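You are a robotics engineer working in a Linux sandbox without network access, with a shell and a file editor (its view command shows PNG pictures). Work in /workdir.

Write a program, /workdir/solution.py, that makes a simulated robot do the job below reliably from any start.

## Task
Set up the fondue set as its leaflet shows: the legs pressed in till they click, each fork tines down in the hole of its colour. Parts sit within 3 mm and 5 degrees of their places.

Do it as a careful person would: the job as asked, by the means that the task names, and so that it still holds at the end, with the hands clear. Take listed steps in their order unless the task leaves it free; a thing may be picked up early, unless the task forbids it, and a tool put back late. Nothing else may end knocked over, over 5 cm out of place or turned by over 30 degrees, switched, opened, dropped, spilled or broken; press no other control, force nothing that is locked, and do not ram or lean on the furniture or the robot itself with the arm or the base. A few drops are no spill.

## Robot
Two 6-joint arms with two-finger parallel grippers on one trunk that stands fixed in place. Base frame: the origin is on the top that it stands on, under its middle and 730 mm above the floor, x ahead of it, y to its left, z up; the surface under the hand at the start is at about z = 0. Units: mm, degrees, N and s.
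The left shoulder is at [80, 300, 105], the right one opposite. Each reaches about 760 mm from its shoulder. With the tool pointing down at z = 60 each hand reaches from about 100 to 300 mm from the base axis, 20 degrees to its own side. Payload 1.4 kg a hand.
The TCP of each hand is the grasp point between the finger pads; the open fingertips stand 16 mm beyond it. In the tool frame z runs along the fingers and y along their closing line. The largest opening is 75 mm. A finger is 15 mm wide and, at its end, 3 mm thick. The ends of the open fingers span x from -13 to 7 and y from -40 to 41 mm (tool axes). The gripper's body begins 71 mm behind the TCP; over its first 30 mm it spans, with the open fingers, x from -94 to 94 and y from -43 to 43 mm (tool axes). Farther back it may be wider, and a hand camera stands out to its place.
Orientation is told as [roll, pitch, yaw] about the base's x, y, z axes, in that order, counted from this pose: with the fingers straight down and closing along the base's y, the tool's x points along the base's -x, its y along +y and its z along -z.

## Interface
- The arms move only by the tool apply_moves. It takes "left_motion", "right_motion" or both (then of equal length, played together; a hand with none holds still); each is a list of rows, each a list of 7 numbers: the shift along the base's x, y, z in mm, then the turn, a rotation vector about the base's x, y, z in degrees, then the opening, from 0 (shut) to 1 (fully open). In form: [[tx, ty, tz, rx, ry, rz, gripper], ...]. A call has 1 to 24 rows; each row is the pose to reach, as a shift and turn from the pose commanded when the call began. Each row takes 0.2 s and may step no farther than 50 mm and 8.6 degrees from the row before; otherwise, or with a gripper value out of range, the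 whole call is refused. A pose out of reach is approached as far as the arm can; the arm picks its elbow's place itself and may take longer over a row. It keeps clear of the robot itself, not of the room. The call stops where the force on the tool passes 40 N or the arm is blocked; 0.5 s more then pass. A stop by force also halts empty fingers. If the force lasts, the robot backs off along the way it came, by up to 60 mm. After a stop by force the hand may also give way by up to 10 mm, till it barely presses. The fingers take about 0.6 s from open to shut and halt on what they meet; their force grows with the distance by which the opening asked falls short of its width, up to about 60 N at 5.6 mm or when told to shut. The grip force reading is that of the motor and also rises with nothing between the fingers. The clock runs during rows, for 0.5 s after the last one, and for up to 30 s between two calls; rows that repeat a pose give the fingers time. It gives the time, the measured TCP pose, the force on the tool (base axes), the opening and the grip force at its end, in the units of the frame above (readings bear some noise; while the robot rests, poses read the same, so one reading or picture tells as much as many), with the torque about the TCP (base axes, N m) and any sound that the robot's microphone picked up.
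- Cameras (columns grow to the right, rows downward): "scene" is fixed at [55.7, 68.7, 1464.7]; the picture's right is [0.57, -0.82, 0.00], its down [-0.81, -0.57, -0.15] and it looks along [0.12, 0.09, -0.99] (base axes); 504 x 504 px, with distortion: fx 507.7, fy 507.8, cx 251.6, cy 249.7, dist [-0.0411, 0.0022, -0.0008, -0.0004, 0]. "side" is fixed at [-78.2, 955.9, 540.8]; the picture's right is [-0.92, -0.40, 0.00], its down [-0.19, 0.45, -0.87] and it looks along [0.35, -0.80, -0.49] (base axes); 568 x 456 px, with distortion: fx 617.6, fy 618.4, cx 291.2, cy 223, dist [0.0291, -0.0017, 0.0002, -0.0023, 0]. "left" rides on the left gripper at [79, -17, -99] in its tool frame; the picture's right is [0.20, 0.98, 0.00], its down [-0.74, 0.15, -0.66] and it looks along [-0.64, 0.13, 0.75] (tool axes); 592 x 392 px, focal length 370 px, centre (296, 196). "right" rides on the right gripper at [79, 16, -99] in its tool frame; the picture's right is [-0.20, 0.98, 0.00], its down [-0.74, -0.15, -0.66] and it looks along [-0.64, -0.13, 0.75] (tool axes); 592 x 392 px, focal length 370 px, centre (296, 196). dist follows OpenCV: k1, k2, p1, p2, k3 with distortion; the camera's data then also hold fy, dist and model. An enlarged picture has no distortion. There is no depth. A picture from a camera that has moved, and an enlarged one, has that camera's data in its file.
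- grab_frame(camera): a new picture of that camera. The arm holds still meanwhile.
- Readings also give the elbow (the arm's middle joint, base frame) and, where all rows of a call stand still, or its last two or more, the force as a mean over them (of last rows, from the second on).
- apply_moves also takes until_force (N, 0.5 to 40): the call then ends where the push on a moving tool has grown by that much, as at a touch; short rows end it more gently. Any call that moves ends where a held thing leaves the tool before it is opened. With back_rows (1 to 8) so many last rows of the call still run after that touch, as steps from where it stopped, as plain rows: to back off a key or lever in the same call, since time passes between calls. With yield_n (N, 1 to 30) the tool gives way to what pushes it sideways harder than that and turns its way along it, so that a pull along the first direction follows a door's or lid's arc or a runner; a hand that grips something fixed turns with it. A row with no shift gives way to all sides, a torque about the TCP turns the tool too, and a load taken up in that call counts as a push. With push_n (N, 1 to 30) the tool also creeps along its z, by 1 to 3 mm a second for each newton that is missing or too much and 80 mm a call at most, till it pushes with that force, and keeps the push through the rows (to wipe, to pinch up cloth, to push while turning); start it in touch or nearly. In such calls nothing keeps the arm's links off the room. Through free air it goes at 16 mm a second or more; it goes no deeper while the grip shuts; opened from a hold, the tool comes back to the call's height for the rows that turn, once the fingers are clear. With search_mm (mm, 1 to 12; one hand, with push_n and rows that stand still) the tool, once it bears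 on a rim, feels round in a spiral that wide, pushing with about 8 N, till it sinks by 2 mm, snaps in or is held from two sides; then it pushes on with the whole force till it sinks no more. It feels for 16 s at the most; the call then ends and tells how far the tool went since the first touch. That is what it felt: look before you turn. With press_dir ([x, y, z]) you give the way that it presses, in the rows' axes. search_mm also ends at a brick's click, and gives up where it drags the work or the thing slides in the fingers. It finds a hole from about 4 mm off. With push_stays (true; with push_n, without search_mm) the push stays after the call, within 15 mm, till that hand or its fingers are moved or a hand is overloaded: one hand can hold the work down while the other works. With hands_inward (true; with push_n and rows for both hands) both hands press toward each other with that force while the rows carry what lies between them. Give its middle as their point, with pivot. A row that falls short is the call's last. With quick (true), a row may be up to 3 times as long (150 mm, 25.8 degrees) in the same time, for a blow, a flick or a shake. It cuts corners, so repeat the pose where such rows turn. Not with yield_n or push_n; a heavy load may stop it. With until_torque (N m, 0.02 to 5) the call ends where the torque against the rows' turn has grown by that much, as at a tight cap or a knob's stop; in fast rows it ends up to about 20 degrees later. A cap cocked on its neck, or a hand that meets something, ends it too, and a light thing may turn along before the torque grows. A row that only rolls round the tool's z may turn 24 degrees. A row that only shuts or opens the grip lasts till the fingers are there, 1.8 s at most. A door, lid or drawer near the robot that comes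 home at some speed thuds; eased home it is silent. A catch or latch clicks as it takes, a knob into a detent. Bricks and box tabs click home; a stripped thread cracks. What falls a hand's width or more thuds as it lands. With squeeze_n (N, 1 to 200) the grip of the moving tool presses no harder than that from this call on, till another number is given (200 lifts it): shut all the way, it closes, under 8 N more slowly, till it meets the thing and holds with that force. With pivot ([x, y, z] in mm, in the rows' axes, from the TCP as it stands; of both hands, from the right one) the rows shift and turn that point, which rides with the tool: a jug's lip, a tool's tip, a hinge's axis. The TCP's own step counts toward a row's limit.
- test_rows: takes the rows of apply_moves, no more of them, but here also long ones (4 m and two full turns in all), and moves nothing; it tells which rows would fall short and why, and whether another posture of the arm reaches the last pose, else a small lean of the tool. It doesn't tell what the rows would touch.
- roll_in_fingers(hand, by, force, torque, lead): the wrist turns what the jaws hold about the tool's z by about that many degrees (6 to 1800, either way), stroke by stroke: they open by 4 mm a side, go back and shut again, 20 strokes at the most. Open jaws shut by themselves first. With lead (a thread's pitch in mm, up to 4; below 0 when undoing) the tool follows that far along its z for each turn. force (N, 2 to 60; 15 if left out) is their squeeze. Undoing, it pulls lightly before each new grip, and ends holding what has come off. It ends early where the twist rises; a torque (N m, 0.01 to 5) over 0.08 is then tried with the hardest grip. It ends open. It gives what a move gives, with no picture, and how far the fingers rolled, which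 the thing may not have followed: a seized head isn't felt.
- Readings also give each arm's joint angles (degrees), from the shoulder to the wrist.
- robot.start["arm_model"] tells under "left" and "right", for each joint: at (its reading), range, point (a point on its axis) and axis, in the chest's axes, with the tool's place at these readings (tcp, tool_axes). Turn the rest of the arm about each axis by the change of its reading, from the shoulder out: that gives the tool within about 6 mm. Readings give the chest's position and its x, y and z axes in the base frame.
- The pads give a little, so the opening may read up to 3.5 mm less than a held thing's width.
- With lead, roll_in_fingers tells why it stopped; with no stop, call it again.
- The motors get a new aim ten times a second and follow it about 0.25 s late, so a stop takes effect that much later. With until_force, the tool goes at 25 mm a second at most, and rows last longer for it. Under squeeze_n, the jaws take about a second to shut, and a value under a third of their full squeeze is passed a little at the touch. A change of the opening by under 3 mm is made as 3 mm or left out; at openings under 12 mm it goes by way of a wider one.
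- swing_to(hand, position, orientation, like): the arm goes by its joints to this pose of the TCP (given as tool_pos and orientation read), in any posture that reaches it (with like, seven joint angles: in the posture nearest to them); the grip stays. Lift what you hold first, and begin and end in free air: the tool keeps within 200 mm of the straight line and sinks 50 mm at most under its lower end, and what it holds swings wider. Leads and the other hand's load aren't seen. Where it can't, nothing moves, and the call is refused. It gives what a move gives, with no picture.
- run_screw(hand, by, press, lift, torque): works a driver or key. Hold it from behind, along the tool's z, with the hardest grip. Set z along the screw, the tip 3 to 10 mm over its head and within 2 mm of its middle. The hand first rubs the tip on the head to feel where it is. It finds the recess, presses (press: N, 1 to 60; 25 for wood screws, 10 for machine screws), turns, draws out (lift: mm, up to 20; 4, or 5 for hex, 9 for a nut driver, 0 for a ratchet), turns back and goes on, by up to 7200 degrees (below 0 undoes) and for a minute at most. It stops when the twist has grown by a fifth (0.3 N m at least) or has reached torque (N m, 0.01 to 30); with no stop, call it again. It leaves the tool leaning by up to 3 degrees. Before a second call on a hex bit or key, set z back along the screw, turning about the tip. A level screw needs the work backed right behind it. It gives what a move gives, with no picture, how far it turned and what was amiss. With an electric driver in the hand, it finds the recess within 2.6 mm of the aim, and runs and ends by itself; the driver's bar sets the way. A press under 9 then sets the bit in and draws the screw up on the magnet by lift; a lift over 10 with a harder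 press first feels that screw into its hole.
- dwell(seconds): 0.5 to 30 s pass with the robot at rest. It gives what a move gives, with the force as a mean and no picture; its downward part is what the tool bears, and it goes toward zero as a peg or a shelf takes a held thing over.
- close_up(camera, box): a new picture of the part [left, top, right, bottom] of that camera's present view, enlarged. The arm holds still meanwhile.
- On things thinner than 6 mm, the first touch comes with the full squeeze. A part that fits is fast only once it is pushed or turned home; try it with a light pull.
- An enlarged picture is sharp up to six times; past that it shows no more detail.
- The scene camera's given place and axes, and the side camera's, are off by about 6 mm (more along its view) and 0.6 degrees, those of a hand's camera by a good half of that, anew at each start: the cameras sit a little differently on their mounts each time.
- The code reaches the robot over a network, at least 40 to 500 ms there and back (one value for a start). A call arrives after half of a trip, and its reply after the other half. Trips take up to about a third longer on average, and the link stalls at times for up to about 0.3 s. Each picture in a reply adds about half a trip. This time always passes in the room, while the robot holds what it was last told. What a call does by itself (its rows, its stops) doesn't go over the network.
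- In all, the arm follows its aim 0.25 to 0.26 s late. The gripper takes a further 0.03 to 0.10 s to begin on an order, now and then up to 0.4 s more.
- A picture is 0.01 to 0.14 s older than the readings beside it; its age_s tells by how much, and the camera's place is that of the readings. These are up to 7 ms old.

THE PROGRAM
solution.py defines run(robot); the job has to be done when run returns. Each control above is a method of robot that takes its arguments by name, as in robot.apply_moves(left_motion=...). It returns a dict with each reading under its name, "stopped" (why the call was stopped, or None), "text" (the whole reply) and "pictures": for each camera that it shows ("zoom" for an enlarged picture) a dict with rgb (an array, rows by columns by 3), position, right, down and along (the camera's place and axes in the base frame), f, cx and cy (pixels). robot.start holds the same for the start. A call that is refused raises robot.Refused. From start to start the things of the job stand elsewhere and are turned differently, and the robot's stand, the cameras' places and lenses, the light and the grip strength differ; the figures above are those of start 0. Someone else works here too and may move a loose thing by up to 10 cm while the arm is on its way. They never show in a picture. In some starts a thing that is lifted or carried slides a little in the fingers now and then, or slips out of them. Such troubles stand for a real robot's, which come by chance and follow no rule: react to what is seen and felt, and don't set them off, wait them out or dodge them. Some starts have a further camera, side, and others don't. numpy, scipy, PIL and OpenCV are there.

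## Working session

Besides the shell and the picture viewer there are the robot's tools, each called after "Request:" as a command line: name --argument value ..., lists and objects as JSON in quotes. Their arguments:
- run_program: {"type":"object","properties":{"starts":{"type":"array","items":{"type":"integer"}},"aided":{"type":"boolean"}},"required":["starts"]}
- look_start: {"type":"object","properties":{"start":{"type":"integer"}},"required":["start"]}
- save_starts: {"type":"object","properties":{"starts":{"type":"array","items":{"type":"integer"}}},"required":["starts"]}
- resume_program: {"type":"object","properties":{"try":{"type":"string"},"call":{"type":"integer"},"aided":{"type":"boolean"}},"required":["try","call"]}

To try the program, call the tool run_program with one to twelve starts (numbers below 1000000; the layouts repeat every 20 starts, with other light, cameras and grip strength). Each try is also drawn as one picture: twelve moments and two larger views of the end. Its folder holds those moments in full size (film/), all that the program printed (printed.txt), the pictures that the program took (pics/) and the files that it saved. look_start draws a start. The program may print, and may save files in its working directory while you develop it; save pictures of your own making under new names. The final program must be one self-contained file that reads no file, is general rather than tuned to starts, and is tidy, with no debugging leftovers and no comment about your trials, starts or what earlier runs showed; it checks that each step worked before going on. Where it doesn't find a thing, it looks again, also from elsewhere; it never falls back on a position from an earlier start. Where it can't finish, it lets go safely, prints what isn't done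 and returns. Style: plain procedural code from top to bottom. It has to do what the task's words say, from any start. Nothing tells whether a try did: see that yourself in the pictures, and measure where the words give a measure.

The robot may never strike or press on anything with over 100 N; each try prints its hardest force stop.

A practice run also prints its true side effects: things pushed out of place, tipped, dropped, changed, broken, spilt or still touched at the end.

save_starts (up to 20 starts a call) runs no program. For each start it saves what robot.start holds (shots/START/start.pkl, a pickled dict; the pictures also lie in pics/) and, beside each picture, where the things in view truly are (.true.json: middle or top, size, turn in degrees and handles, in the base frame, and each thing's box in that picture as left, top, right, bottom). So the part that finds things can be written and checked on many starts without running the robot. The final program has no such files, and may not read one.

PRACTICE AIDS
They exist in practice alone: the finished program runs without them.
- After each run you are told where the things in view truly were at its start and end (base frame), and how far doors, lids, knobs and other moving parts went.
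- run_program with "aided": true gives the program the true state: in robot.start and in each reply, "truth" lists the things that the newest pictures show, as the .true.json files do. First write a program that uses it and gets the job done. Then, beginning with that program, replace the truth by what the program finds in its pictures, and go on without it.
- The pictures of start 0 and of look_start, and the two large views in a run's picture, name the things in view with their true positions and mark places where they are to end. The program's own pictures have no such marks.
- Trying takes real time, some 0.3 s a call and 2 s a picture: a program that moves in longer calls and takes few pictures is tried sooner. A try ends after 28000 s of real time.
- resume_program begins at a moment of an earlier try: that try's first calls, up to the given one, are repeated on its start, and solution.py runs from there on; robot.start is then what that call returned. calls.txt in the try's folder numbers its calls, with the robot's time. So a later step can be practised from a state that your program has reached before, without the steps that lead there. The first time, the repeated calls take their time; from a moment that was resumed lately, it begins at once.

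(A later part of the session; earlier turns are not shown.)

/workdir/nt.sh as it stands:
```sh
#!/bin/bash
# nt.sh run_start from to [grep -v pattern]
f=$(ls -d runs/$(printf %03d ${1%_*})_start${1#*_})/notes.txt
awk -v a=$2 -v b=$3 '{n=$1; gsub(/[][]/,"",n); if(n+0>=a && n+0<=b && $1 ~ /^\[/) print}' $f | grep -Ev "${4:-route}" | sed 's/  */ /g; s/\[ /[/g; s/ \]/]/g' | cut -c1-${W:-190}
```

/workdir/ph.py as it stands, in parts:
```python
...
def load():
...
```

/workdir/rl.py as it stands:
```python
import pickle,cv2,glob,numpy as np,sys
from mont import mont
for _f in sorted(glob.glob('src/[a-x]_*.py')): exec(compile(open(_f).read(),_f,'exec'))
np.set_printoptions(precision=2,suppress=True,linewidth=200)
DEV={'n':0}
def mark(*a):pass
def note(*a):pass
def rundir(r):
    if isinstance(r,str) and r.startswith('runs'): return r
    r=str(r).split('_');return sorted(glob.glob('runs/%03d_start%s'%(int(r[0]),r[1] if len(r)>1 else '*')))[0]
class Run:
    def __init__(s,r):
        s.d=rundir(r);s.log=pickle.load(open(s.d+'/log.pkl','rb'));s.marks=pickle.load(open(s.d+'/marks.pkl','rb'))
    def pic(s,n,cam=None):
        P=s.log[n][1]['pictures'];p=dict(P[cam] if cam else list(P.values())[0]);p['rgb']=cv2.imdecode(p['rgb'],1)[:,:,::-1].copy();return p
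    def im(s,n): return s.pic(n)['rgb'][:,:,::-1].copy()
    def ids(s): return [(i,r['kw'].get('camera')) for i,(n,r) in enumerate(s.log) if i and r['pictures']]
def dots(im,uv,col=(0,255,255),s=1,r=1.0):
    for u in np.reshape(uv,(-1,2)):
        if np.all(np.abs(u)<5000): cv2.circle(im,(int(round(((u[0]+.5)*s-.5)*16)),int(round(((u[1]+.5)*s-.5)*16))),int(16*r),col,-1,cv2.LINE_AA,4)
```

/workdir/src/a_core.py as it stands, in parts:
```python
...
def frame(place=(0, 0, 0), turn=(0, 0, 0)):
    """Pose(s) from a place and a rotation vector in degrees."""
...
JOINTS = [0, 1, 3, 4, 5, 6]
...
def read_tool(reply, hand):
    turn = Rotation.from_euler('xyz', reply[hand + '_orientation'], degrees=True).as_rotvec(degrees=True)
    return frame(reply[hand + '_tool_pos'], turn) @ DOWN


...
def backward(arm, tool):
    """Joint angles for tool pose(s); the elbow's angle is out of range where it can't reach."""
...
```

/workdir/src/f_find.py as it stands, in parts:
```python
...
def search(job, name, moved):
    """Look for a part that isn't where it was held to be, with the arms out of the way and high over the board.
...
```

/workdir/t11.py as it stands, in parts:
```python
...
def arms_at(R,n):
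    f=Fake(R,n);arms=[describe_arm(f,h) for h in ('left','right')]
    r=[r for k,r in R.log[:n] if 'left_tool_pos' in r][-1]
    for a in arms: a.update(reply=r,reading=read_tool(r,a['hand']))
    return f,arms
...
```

```bash
cd /workdir && W=330 ./nt.sh 20_81 288 292 "viewpoints"; echo; W=170 ./nt.sh 20_91 302 338 "route|viewpoints|base |evidence"; grep "\] fit\|base at" runs/020_start91/notes.txt | cut -c1-250
```

```text
[288] play right 24 696.40 at [382.42 37.28 159.23] lag [-0.98 2.02 -0.89] F [-2.4, -3.3, -2.4] w 21.60 0.00 
[289] play right 1 697.50 at [383.96 37.8 158.54] lag [-1.01 1.69 -2.24] F [4.7, 4.3, 3.2] w 21.60 0.10 
[290] part pot 2 0.83 0.58 [-0.56 1.46 2.49 -0.51 0.28 0.48] [397.94 90.56 12.49]
[290] evidence pot [0.74 0.79] [123, 124]
[290] in place? pot [-32.59 221.48 -102.51] [0.62 0.07 -72.07]
[290] grasp pot [1, 49] 0.77 0.89
[290] route 68.67 ends [64.55 40.43] tried 0 0 0.30
[291] play right 24 705.80 at [376.39 51.21 132.6] lag [8.74 8.86 1.97] F [-7.3, -9.4, -6.2] w 25.60 0.20 
[292] play right 1 707.00 at [377.97 53.91 133.13] lag [8.63 10.84 3.07] F [3.9, 3.6, 0.3] w 25.60 0.00 

[302] play right 18 763.70 at [264.87 -401.03 134.89] lag [1.52 0.1 0.54] F [-1.9, 0.5, 1.2] w 28.00 0.10 
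[304] play right 15 768.40 at [204.37 -408.56 127.74] lag [0.43 -0.52 0.39] F [2.4, -0.5, 1.7] w 28.00 0.00 
[305] part red fork 2 0.59 0.55 [-1. -2.75 -7.7 -1.11 5.54 -2.08] [386.66 -430.95 5.82]
[305] part red fork 2 0.43 0.45 [5.94 -2.6 -7.47 -1.47 -4.42 0.58] [104.75 -429.74 8.79]
[305] in place? red fork [-134.86 -172.13 -70.47] [-1.9 -84.45 -0.2]
[305] grasp red fork [1, 14] 0.53 0.96
[306] play right 24 775.70 at [235.63 -390.02 134.81] lag [-0.91 0.67 -0.39] F [0.9, -1.6, 1.5] w 28.00 0.00 
[307] play right 9 778.40 at [236.16 -424.98 89.95] lag [-0.92 1.71 -0.84] F [-0.6, -3.5, 1.9] w 28.00 0.00 
[308] part red fork 1 0.72 0.44 [0.77 1.58 -0.27 0. -0. 0.07] [388.08 -429.07 19.04]
[309] play right 6 782.00 at [238.1 -423.77 60.71] lag [0.42 1.36 0.35] F [-2.5, -1.0, -0.9] w 28.00 0.00 
[310] part red fork 1 0.71 0.50 [-0.88 -0.09 0.13 -0. -0. 0.03] [387.2 -429.08 19.17]
[311] play right 6 785.00 at [240.25 -425.19 35.16] lag [3.48 0.34 4.67] F [-8.7, -0.5, 9.1] w 28.00 0.10 
[311] FAILED red fork the fingers don't get round the red fork
[312] play right 8 787.60 at [239.57 -426.86 89.47] lag [-0.77 -1.69 -0.56] F [-0.2, 0.1, -2.9] w 28.00 0.00 
[313] play right 18 792.80 at [257.53 -395.73 124.93] lag [1.64 -2.78 0.2] F [-2.7, 1.3, -1.2] w 28.00 0.10 
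[315] play right 18 798.10 at [202.09 -409.53 119.88] lag [-0.84 -0.55 0.41] F [1.1, -1.2, 0.7] w 28.00 0.10 
[316] part red fork 2 0.56 0.56 [1.86 -0.7 4.26 -0.75 2.21 0.9] [389. -427.6 18.06]
[316] part red fork 2 0.43 0.38 [1.37 -1.27 3.17 0.14 -0.87 1.52] [98.63 -426.64 20.2]
[316] in place? red fork [-132.73 -169.67 -61.07] [-0.88 -87.8 0.35]
[316] grasp red fork [1, 3] 0.60 0.96
[317] play right 24 805.10 at [236.83 -390.73 131.71] lag [-0.33 -0.31 0.26] F [0.0, 0.1, -1.5] w 28.00 0.10 
[318] play right 9 807.80 at [238.26 -425.01 88.15] lag [-0.52 1.07 -0.78] F [0.6, -1.3, 1.2] w 28.00 0.00 
[319] part red fork 1 0.74 0.74 [-0.47 0.68 0.09 0. -0.01 0.09] [388.63 -426.65 23.52]
[320] play right 6 810.70 at [237.75 -425.07 59.79] lag [-0.54 0.36 0.97] F [-1.9, -1.7, 1.0] w 28.00 0.10 
[321] part red fork 1 0.74 0.70 [0.11 0.67 0.37 -0. -0.01 0.08] [388.74 -425.79 23.9]
[322] play right 6 813.50 at [242.32 -427.11 33.92] lag [3.96 -1.93 4.71] F [-6.8, 1.1, 9.1] w 28.00 0.10 
[322] FAILED red fork the fingers don't get round the red fork
[323] play right 8 816.10 at [242.59 -429.25 87.77] lag [0.33 -2.2 -0.97] F [-1.9, -1.6, 0.3] w 28.00 0.10 
[324] play right 18 821.00 at [257.66 -393.13 130.17] lag [0.53 -0.81 0.49] F [-2.5, 1.3, -1.9] w 28.00 0.10 
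[326] play right 18 826.60 at [204.67 -408.97 124.61] lag [0.36 -0.35 0.32] F [0.9, -1.8, 1.5] w 28.00 0.00 
[327] part red fork 2 0.58 0.53 [-0.09 -1.67 -1.99 -0.1 1.33 0.12] [388.61 -427.17 18.66]
[327] part red fork 2 0.44 0.47 [0.11 -1.58 -1.37 -0.48 0.61 0.37] [98.86 -426.32 23.96]
[327] in place? red fork [-133.14 -169.5 -61.21] [-0.12 -88.69 0.05]
[327] grasp red fork [1, 14] 0.64 0.96
[328] play right 24 834.00 at [236.83 -391.04 136.58] lag [-0.22 -0.36 0.55] F [1.4, -0.9, 1.8] w 28.00 0.10 
[329] play right 9 836.90 at [237.6 -426.08 93.12] lag [-0.69 0.34 -0.14] F [2.1, 2.2, -2.2] w 28.00 0.00 
[330] part red fork 1 0.74 0.74 [-0.09 0.84 0.37 -0. -0.01 0.09] [388.56 -426.1 22.26]
[331] play right 6 839.90 at [238.46 -426.48 64.69] lag [0.35 -0.85 1.15] F [-1.2, 0.5, 0.8] w 28.00 0.20 
[332] part red fork 1 0.75 0.80 [3.35 1.11 1.1 -0.01 -0.01 0.12] [391.91 -424.71 23.39]
[333] play right 6 842.90 at [242.98 -423.71 35.56] lag [1.56 0.94 1.02] F [-3.0, -0.5, 0.1] w 28.00 0.00 
[334] play right 2 844.50 at [242.83 -424.02 35.38] lag [1.36 0.64 0.82] F [-1.9, -0.4, 2.5] w 12.00 50.80 
[335] play right 7 846.90 at [242.03 -423.99 79.12] lag [0.55 0.6 -0.42] F [-0.3, -0.4, -3.6] w 12.00 50.80 
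[336] held red fork near [-0.24 0.05 0.18 -0.08 -0.03 0.04] gain 2.76 0.91 [2.24 0.22 -6.83 0.64 0.98 -1.24]
[336] place red fork 2 0.97 [472.76 -257.44 32. 0. 0. 179.78]
[337] play right 24 853.90 at [399.16 -350.29 267.42] lag [-1.06 -1.18 -0.37] F [1.8, -0.2, 3.5] w 12.00 51.40 
[338] play right 9 856.60 at [466.48 -258.45 249.55] lag [-1. -1.01 -0.58] F [1.0, 0.0, 1.9] w 12.00 51.30 
[12] base at 1.00 [ 419.21 -140.23    0.      0.      0.     -0.22]
[20] fit [ 0.41  0.19  0.55  0.86  0.54 -1.3  -4.86 -3.47 -0.99  0.17 -0.24 -0.    2.21 -1.08  0.83  0.23  0.2   0.12] [0.35 0.39 0.31]
[42] fit [-0.71  0.01  0.31  5.   -1.99  0.16  9.92 -8.09 -4.35 -0.09 -0.36 -0.    0.38 -0.51  5.54 -0.25 -0.02 -0.02] [0.77 1.29 1.21 2.06 1.75 0.76 1.69 1.8 ]
```

```bash
cd /workdir && python3 - <<'E'
from t11 import *
R=Run('20_81')
f,arms=arms_at(R,290);print(arms[1]['limits'].T)
for i in (289,291,292,294,296,297,328,329,330):
    r=R.log[i][1];print(i,np.array(r['right_joint angles']),r['right_tool_pos'],r['right_orientation'],np.array(r['kw']['right_motion'][-1]), r['clock'])
print(R.log[330][1]['text'][:700])
E
```

```text
[[-148.    -88.     19.77  -88.      2.   -118.  ]
 [ 173.    118.    175.     88.    178.    118.  ]]
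289 [ 51.4  34.9   0.   51.   73.7  88.1 -59. ] [380.8, 50.1, 164.6] [-16.7, -11.9, 112.4] [ 1.53  0.93  0.55 -0.7  -0.69  2.63  0.29] 697.5
291 [ 50.1  43.6   0.   40.7  83.9 106.3  71.1] [370.8, 61.0, 137.1] [6.4, -19.0, -23.8] [ -18.87    2.27  -29.77   22.85   11.61 -128.64    0.35] 705.8
292 [ 50.2  43.8   0.   40.3  83.9 106.6  73.9] [372.3, 63.7, 137.8] [7.5, -19.0, -26.7] [ 1.61  0.72 -0.39  0.44 -0.34 -2.75  0.35] 707.0
294 [ 49.9  39.7   0.   54.9  80.  106.7  74.3] [354.7, 38.6, 102.5] [0.8, -17.5, -25.3] [ -8.78 -13.03 -31.94  -2.35   1.84  -0.55   0.35] 710.5
296 [ 50.1  37.3   0.   62.7  72.8 107.3  73.6] [355.6, 39.6, 86.9] [2.3, -18.6, -24.9] [  7.85  11.58 -31.53   2.53  -2.13   0.11   0.35] 713.9
297 [ 50.1  39.5   0.   47.1  84.4 107.3  73.9] [358.8, 43.4, 139.1] [4.2, -19.0, -25.9] [ -8.07 -10.94  66.73  -1.73   0.52   0.68   0.35] 716.6
328 [ 13.7  25.7   0.   61.6  71.4  71.4 -31.3] [468.2, -168.4, 178.0] [4.3, -27.7, 47.4] [ 0.    0.   -0.   -0.    0.   -0.    0.37] 787.2
329 [ 13.6  31.2   0.   43.1  82.6  71.2 -31.2] [475.4, -166.7, 220.7] [3.3, -29.3, 47.8] [-0.07  0.03 41.88  0.    0.    0.    0.37] 789.3
330 [ 10.8  14.3   0.   57.1  85.1  68.1 -27.3] [402.2, -190.8, 264.2] [8.1, -30.8, 40.5] [-122.04  -28.72   23.46   23.5    23.36  -35.18    0.37] 791.4
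clock: 791.4
left_tool_pos: [261.4, 298.1, 209.3]
left_orientation: [0.2, -14.2, -0.4]
left_contact_force: [0.8, -0.3, 1.1]
left_moment: [0.01, 0.0, 0.01]
left_width: 75.2
left_grasp_force: 0.0
left_joint angles: [0.7, -15.2, 0.0, 97.2, 83.8, 90.3, 0.2]
left_elbow: [10.9, 300.9, 360.1]
right_tool_pos: [402.2, -190.8, 264.2]
right_orientation: [8.1, -30.8, 40.5]
right_contact_force: [3.3, 1.4, 2.5]
right_moment: [0.08, -0.37, 0.05]
right_width: 28.0
right_grasp_force: 0.0
right_joint angles: [10.8, 14.3, 0.0, 57.1, 85.1, 68.1, -27.3]
right_elbow: [144.0, -284.1, 361.0]
right hand out of reach, approached as far as the arm can: row 4 (row 4: joint 4 at its end (1 is at the shoulder); short by 
```

```bash
cd /workdir && cat > t22.py <<'E'
import glob,pickle,re,numpy as np
rows=[]
for d in sorted(glob.glob('runs/01[89]_*')+glob.glob('runs/02*')):
    try: log=pickle.load(open(d+'/log.pkl','rb'))
    except Exception: continue
    for l in open(d+'/notes.txt'):
        m=re.match(r'\[(\d+)\] play (\w+) (\d+) .*? lag \[(.*?)\] F \[(.*?)\]',l)
        if m:
            r=log[int(m[1])][1];q=np.array(r[m[2]+'_joint angles'])[[0,1,3,4,5,6]]
            rows.append([*q,np.linalg.norm(np.fromstring(m[4],sep=' ')),int(m[3]),'out of reach' in l])
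            if 'out of reach' in l: print(d[5:],m[1],q,re.search(r'\((row.*?)[;(]',l)[1])
rows=np.array(rows);np.save('/tmp/rows.npy',rows)
print(rows[:,:6].min(0),rows[:,:6].max(0))
for j,edges in ((3,[70,78,80,81,82,83,84,85,86,87,89]),(5,[100,105,110,112,114,116,119]),(2,[15,20,22,25,30,35,40])):
    for a,b in zip(edges,edges[1:]):
        s=rows[(np.abs(rows[:,j])>=a)&(np.abs(rows[:,j])<b)]
        if len(s): print('j',j,a,b,len(s),np.percentile(s[:,6],[50,90,100]).round(1))
E
python3 t22.py
```

```text
018_start61 353 [-65.7 -32.2 145.4  45.   56.9 111.5] row 2: joint 6 at its end 
020_start81 330 [ 10.8  14.3  57.1  85.1  68.1 -27.3] row 4: joint 4 at its end 
[-100.5  -75.4   18.7  -30.9   21.8 -114.3] [ 91.2  62.7 166.2  87.4 151.5 115.3]
j 3 70 78 1302 [  1.1   2.4 104.7]
j 3 78 80 219 [ 1.3  2.8 12.1]
j 3 80 81 107 [ 1.3  3.2 15.2]
j 3 81 82 107 [1.3 3.6 8.5]
j 3 82 83 99 [1.1 2.2 7.4]
j 3 83 84 326 [ 1.3  2.4 15. ]
j 3 84 85 240 [1.3 2.4 5.4]
j 3 85 86 14 [ 1.3  4.5 53.4]
j 3 86 87 5 [1.3 1.8 1.8]
j 3 87 89 2 [0.4 0.5 0.5]
j 5 100 105 249 [1.2 2.3 3.9]
j 5 105 110 327 [1.3 2.3 4.3]
j 5 110 112 107 [  1.3   2.3 242.9]
j 5 112 114 74 [1.3 2.1 3.1]
j 5 114 116 5 [1.3 2.5 2.9]
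j 2 15 20 1 [1.3 1.3 1.3]
j 2 20 22 1 [2.4 2.4 2.4]
j 2 22 25 10 [1.8 5.  8.1]
j 2 25 30 22 [  1.1   3.4 353.9]
j 2 30 35 34 [ 1.6  5.2 11.9]
j 2 35 40 27 [1.6 2.6 4.8]
```

```bash
cd /workdir && python3 - <<'E'
from t11 import *
R=Run('20_81')
f,arms=arms_at(R,290);arm=arms[1]
# rebuild the robot's own commanded pose from the rows
cmd=read_tool(R.log[0][1],'right')
for i,(k,r) in enumerate(R.log):
    rows=r['kw'].get('right_motion')
    if not rows: continue
    rows=np.array(rows);P=[frame(cmd[:3,3]+w[:3],w[3:6])@frame(-cmd[:3,3])@cmd for w in rows]
    cmd=P[-1]
    if r['stopped'] or 'out of reach' in r['text']: cmd=read_tool(r,'right')
    if i in (286,288,289,291,292,294,296,297,299,328,329,330):
        q=backward(arm,np.array(P))
        print(i,'cmd',q[-1].round(1),'read',backward(arm,read_tool(r,'right')).round(1),'robot',np.array(r['right_joint angles'])[JOINTS],'max q3',q[:,3].max().round(1))
E
grep -h "\] fit" runs/020_start81/notes.txt | cut -c1-200
```

```text
286 cmd [48.1 20.9 75.6 53.3 87.4 72.8] read [47.9 21.  75.1 53.8 87.1 72.5] robot [47.9 21.  75.1 53.8 87.2 72.5] max q3 79.3
288 cmd [ 51.2  34.6  51.3  73.5  88.  -56.5] read [ 51.4  34.4  51.6  73.1  88.1 -56. ] robot [ 51.3  34.3  51.7  73.   88.1 -56.1] max q3 73.5
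289 cmd [ 51.3  34.9  50.8  74.   88.  -59.3] read [ 51.4  35.   50.9  73.8  88.1 -58.9] robot [ 51.4  34.9  51.   73.7  88.1 -59. ] max q3 74.0
291 cmd [ 50.2  43.6  40.7  86.8 106.3  71.3] read [ 50.1  43.6  40.7  83.8 106.3  71.1] robot [ 50.1  43.6  40.7  83.9 106.3  71.1] max q3 86.8
292 cmd [ 50.1  43.8  40.5  87.1 106.7  74.1] read [ 50.2  43.7  40.5  83.7 106.5  73.9] robot [ 50.2  43.8  40.3  83.9 106.6  73.9] max q3 87.1
294 cmd [ 50.   39.8  54.7  80.  106.9  74.5] read [ 49.9  39.7  55.   79.9 106.7  74.3] robot [ 49.9  39.7  54.9  80.  106.7  74.3] max q3 86.3
296 cmd [ 50.2  38.8  63.8  68.6 106.9  74.6] read [ 50.1  37.2  62.8  72.7 107.3  73.6] robot [ 50.1  37.3  62.7  72.8 107.3  73.6] max q3 78.8
297 cmd [ 50.3  40.2  45.8  86.6 107.5  73.9] read [ 50.1  39.4  47.2  84.4 107.3  73.9] robot [ 50.1  39.5  47.1  84.4 107.3  73.9] max q3 86.6
328 cmd [ 13.8  25.7  61.8  71.2  71.1 -31. ] read [ 13.7  25.6  61.7  71.4  71.4 -31.3] robot [ 13.7  25.7  61.6  71.4  71.4 -31.3] max q3 71.2
329 cmd [ 13.8  31.3  42.7  84.6  71.1 -31. ] read [ 13.6  31.1  43.2  82.6  71.2 -31.2] robot [ 13.6  31.2  43.1  82.6  71.2 -31.2] max q3 84.6
330 cmd [ 0.9  2.6 81.6 78.9 53.4  2.5] read [ 10.8  14.3  57.   85.1  68.1 -27.3] robot [ 10.8  14.3  57.1  85.1  68.1 -27.3] max q3 88.8
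[20] fit [-1.03  0.1   0.16  1.37 -0.5  -1.63  0.46 -1.94 -3.74  0.35 -0.14  0.   -0.64 -0.09 -0.35 -0.18 -0.08 -0.04] [0.62 0.7  0.51]
[41] fit [ 1.34  0.    0.31  4.28  2.71  2.96 19.57  1.31 -4.02  0.15 -0.29  0.   -0.79  2.16  1.76 -0.28  0.14  0.17] [1.42 0.6  1.98 1.66 2.03 2.78 1.87 1.05]
```

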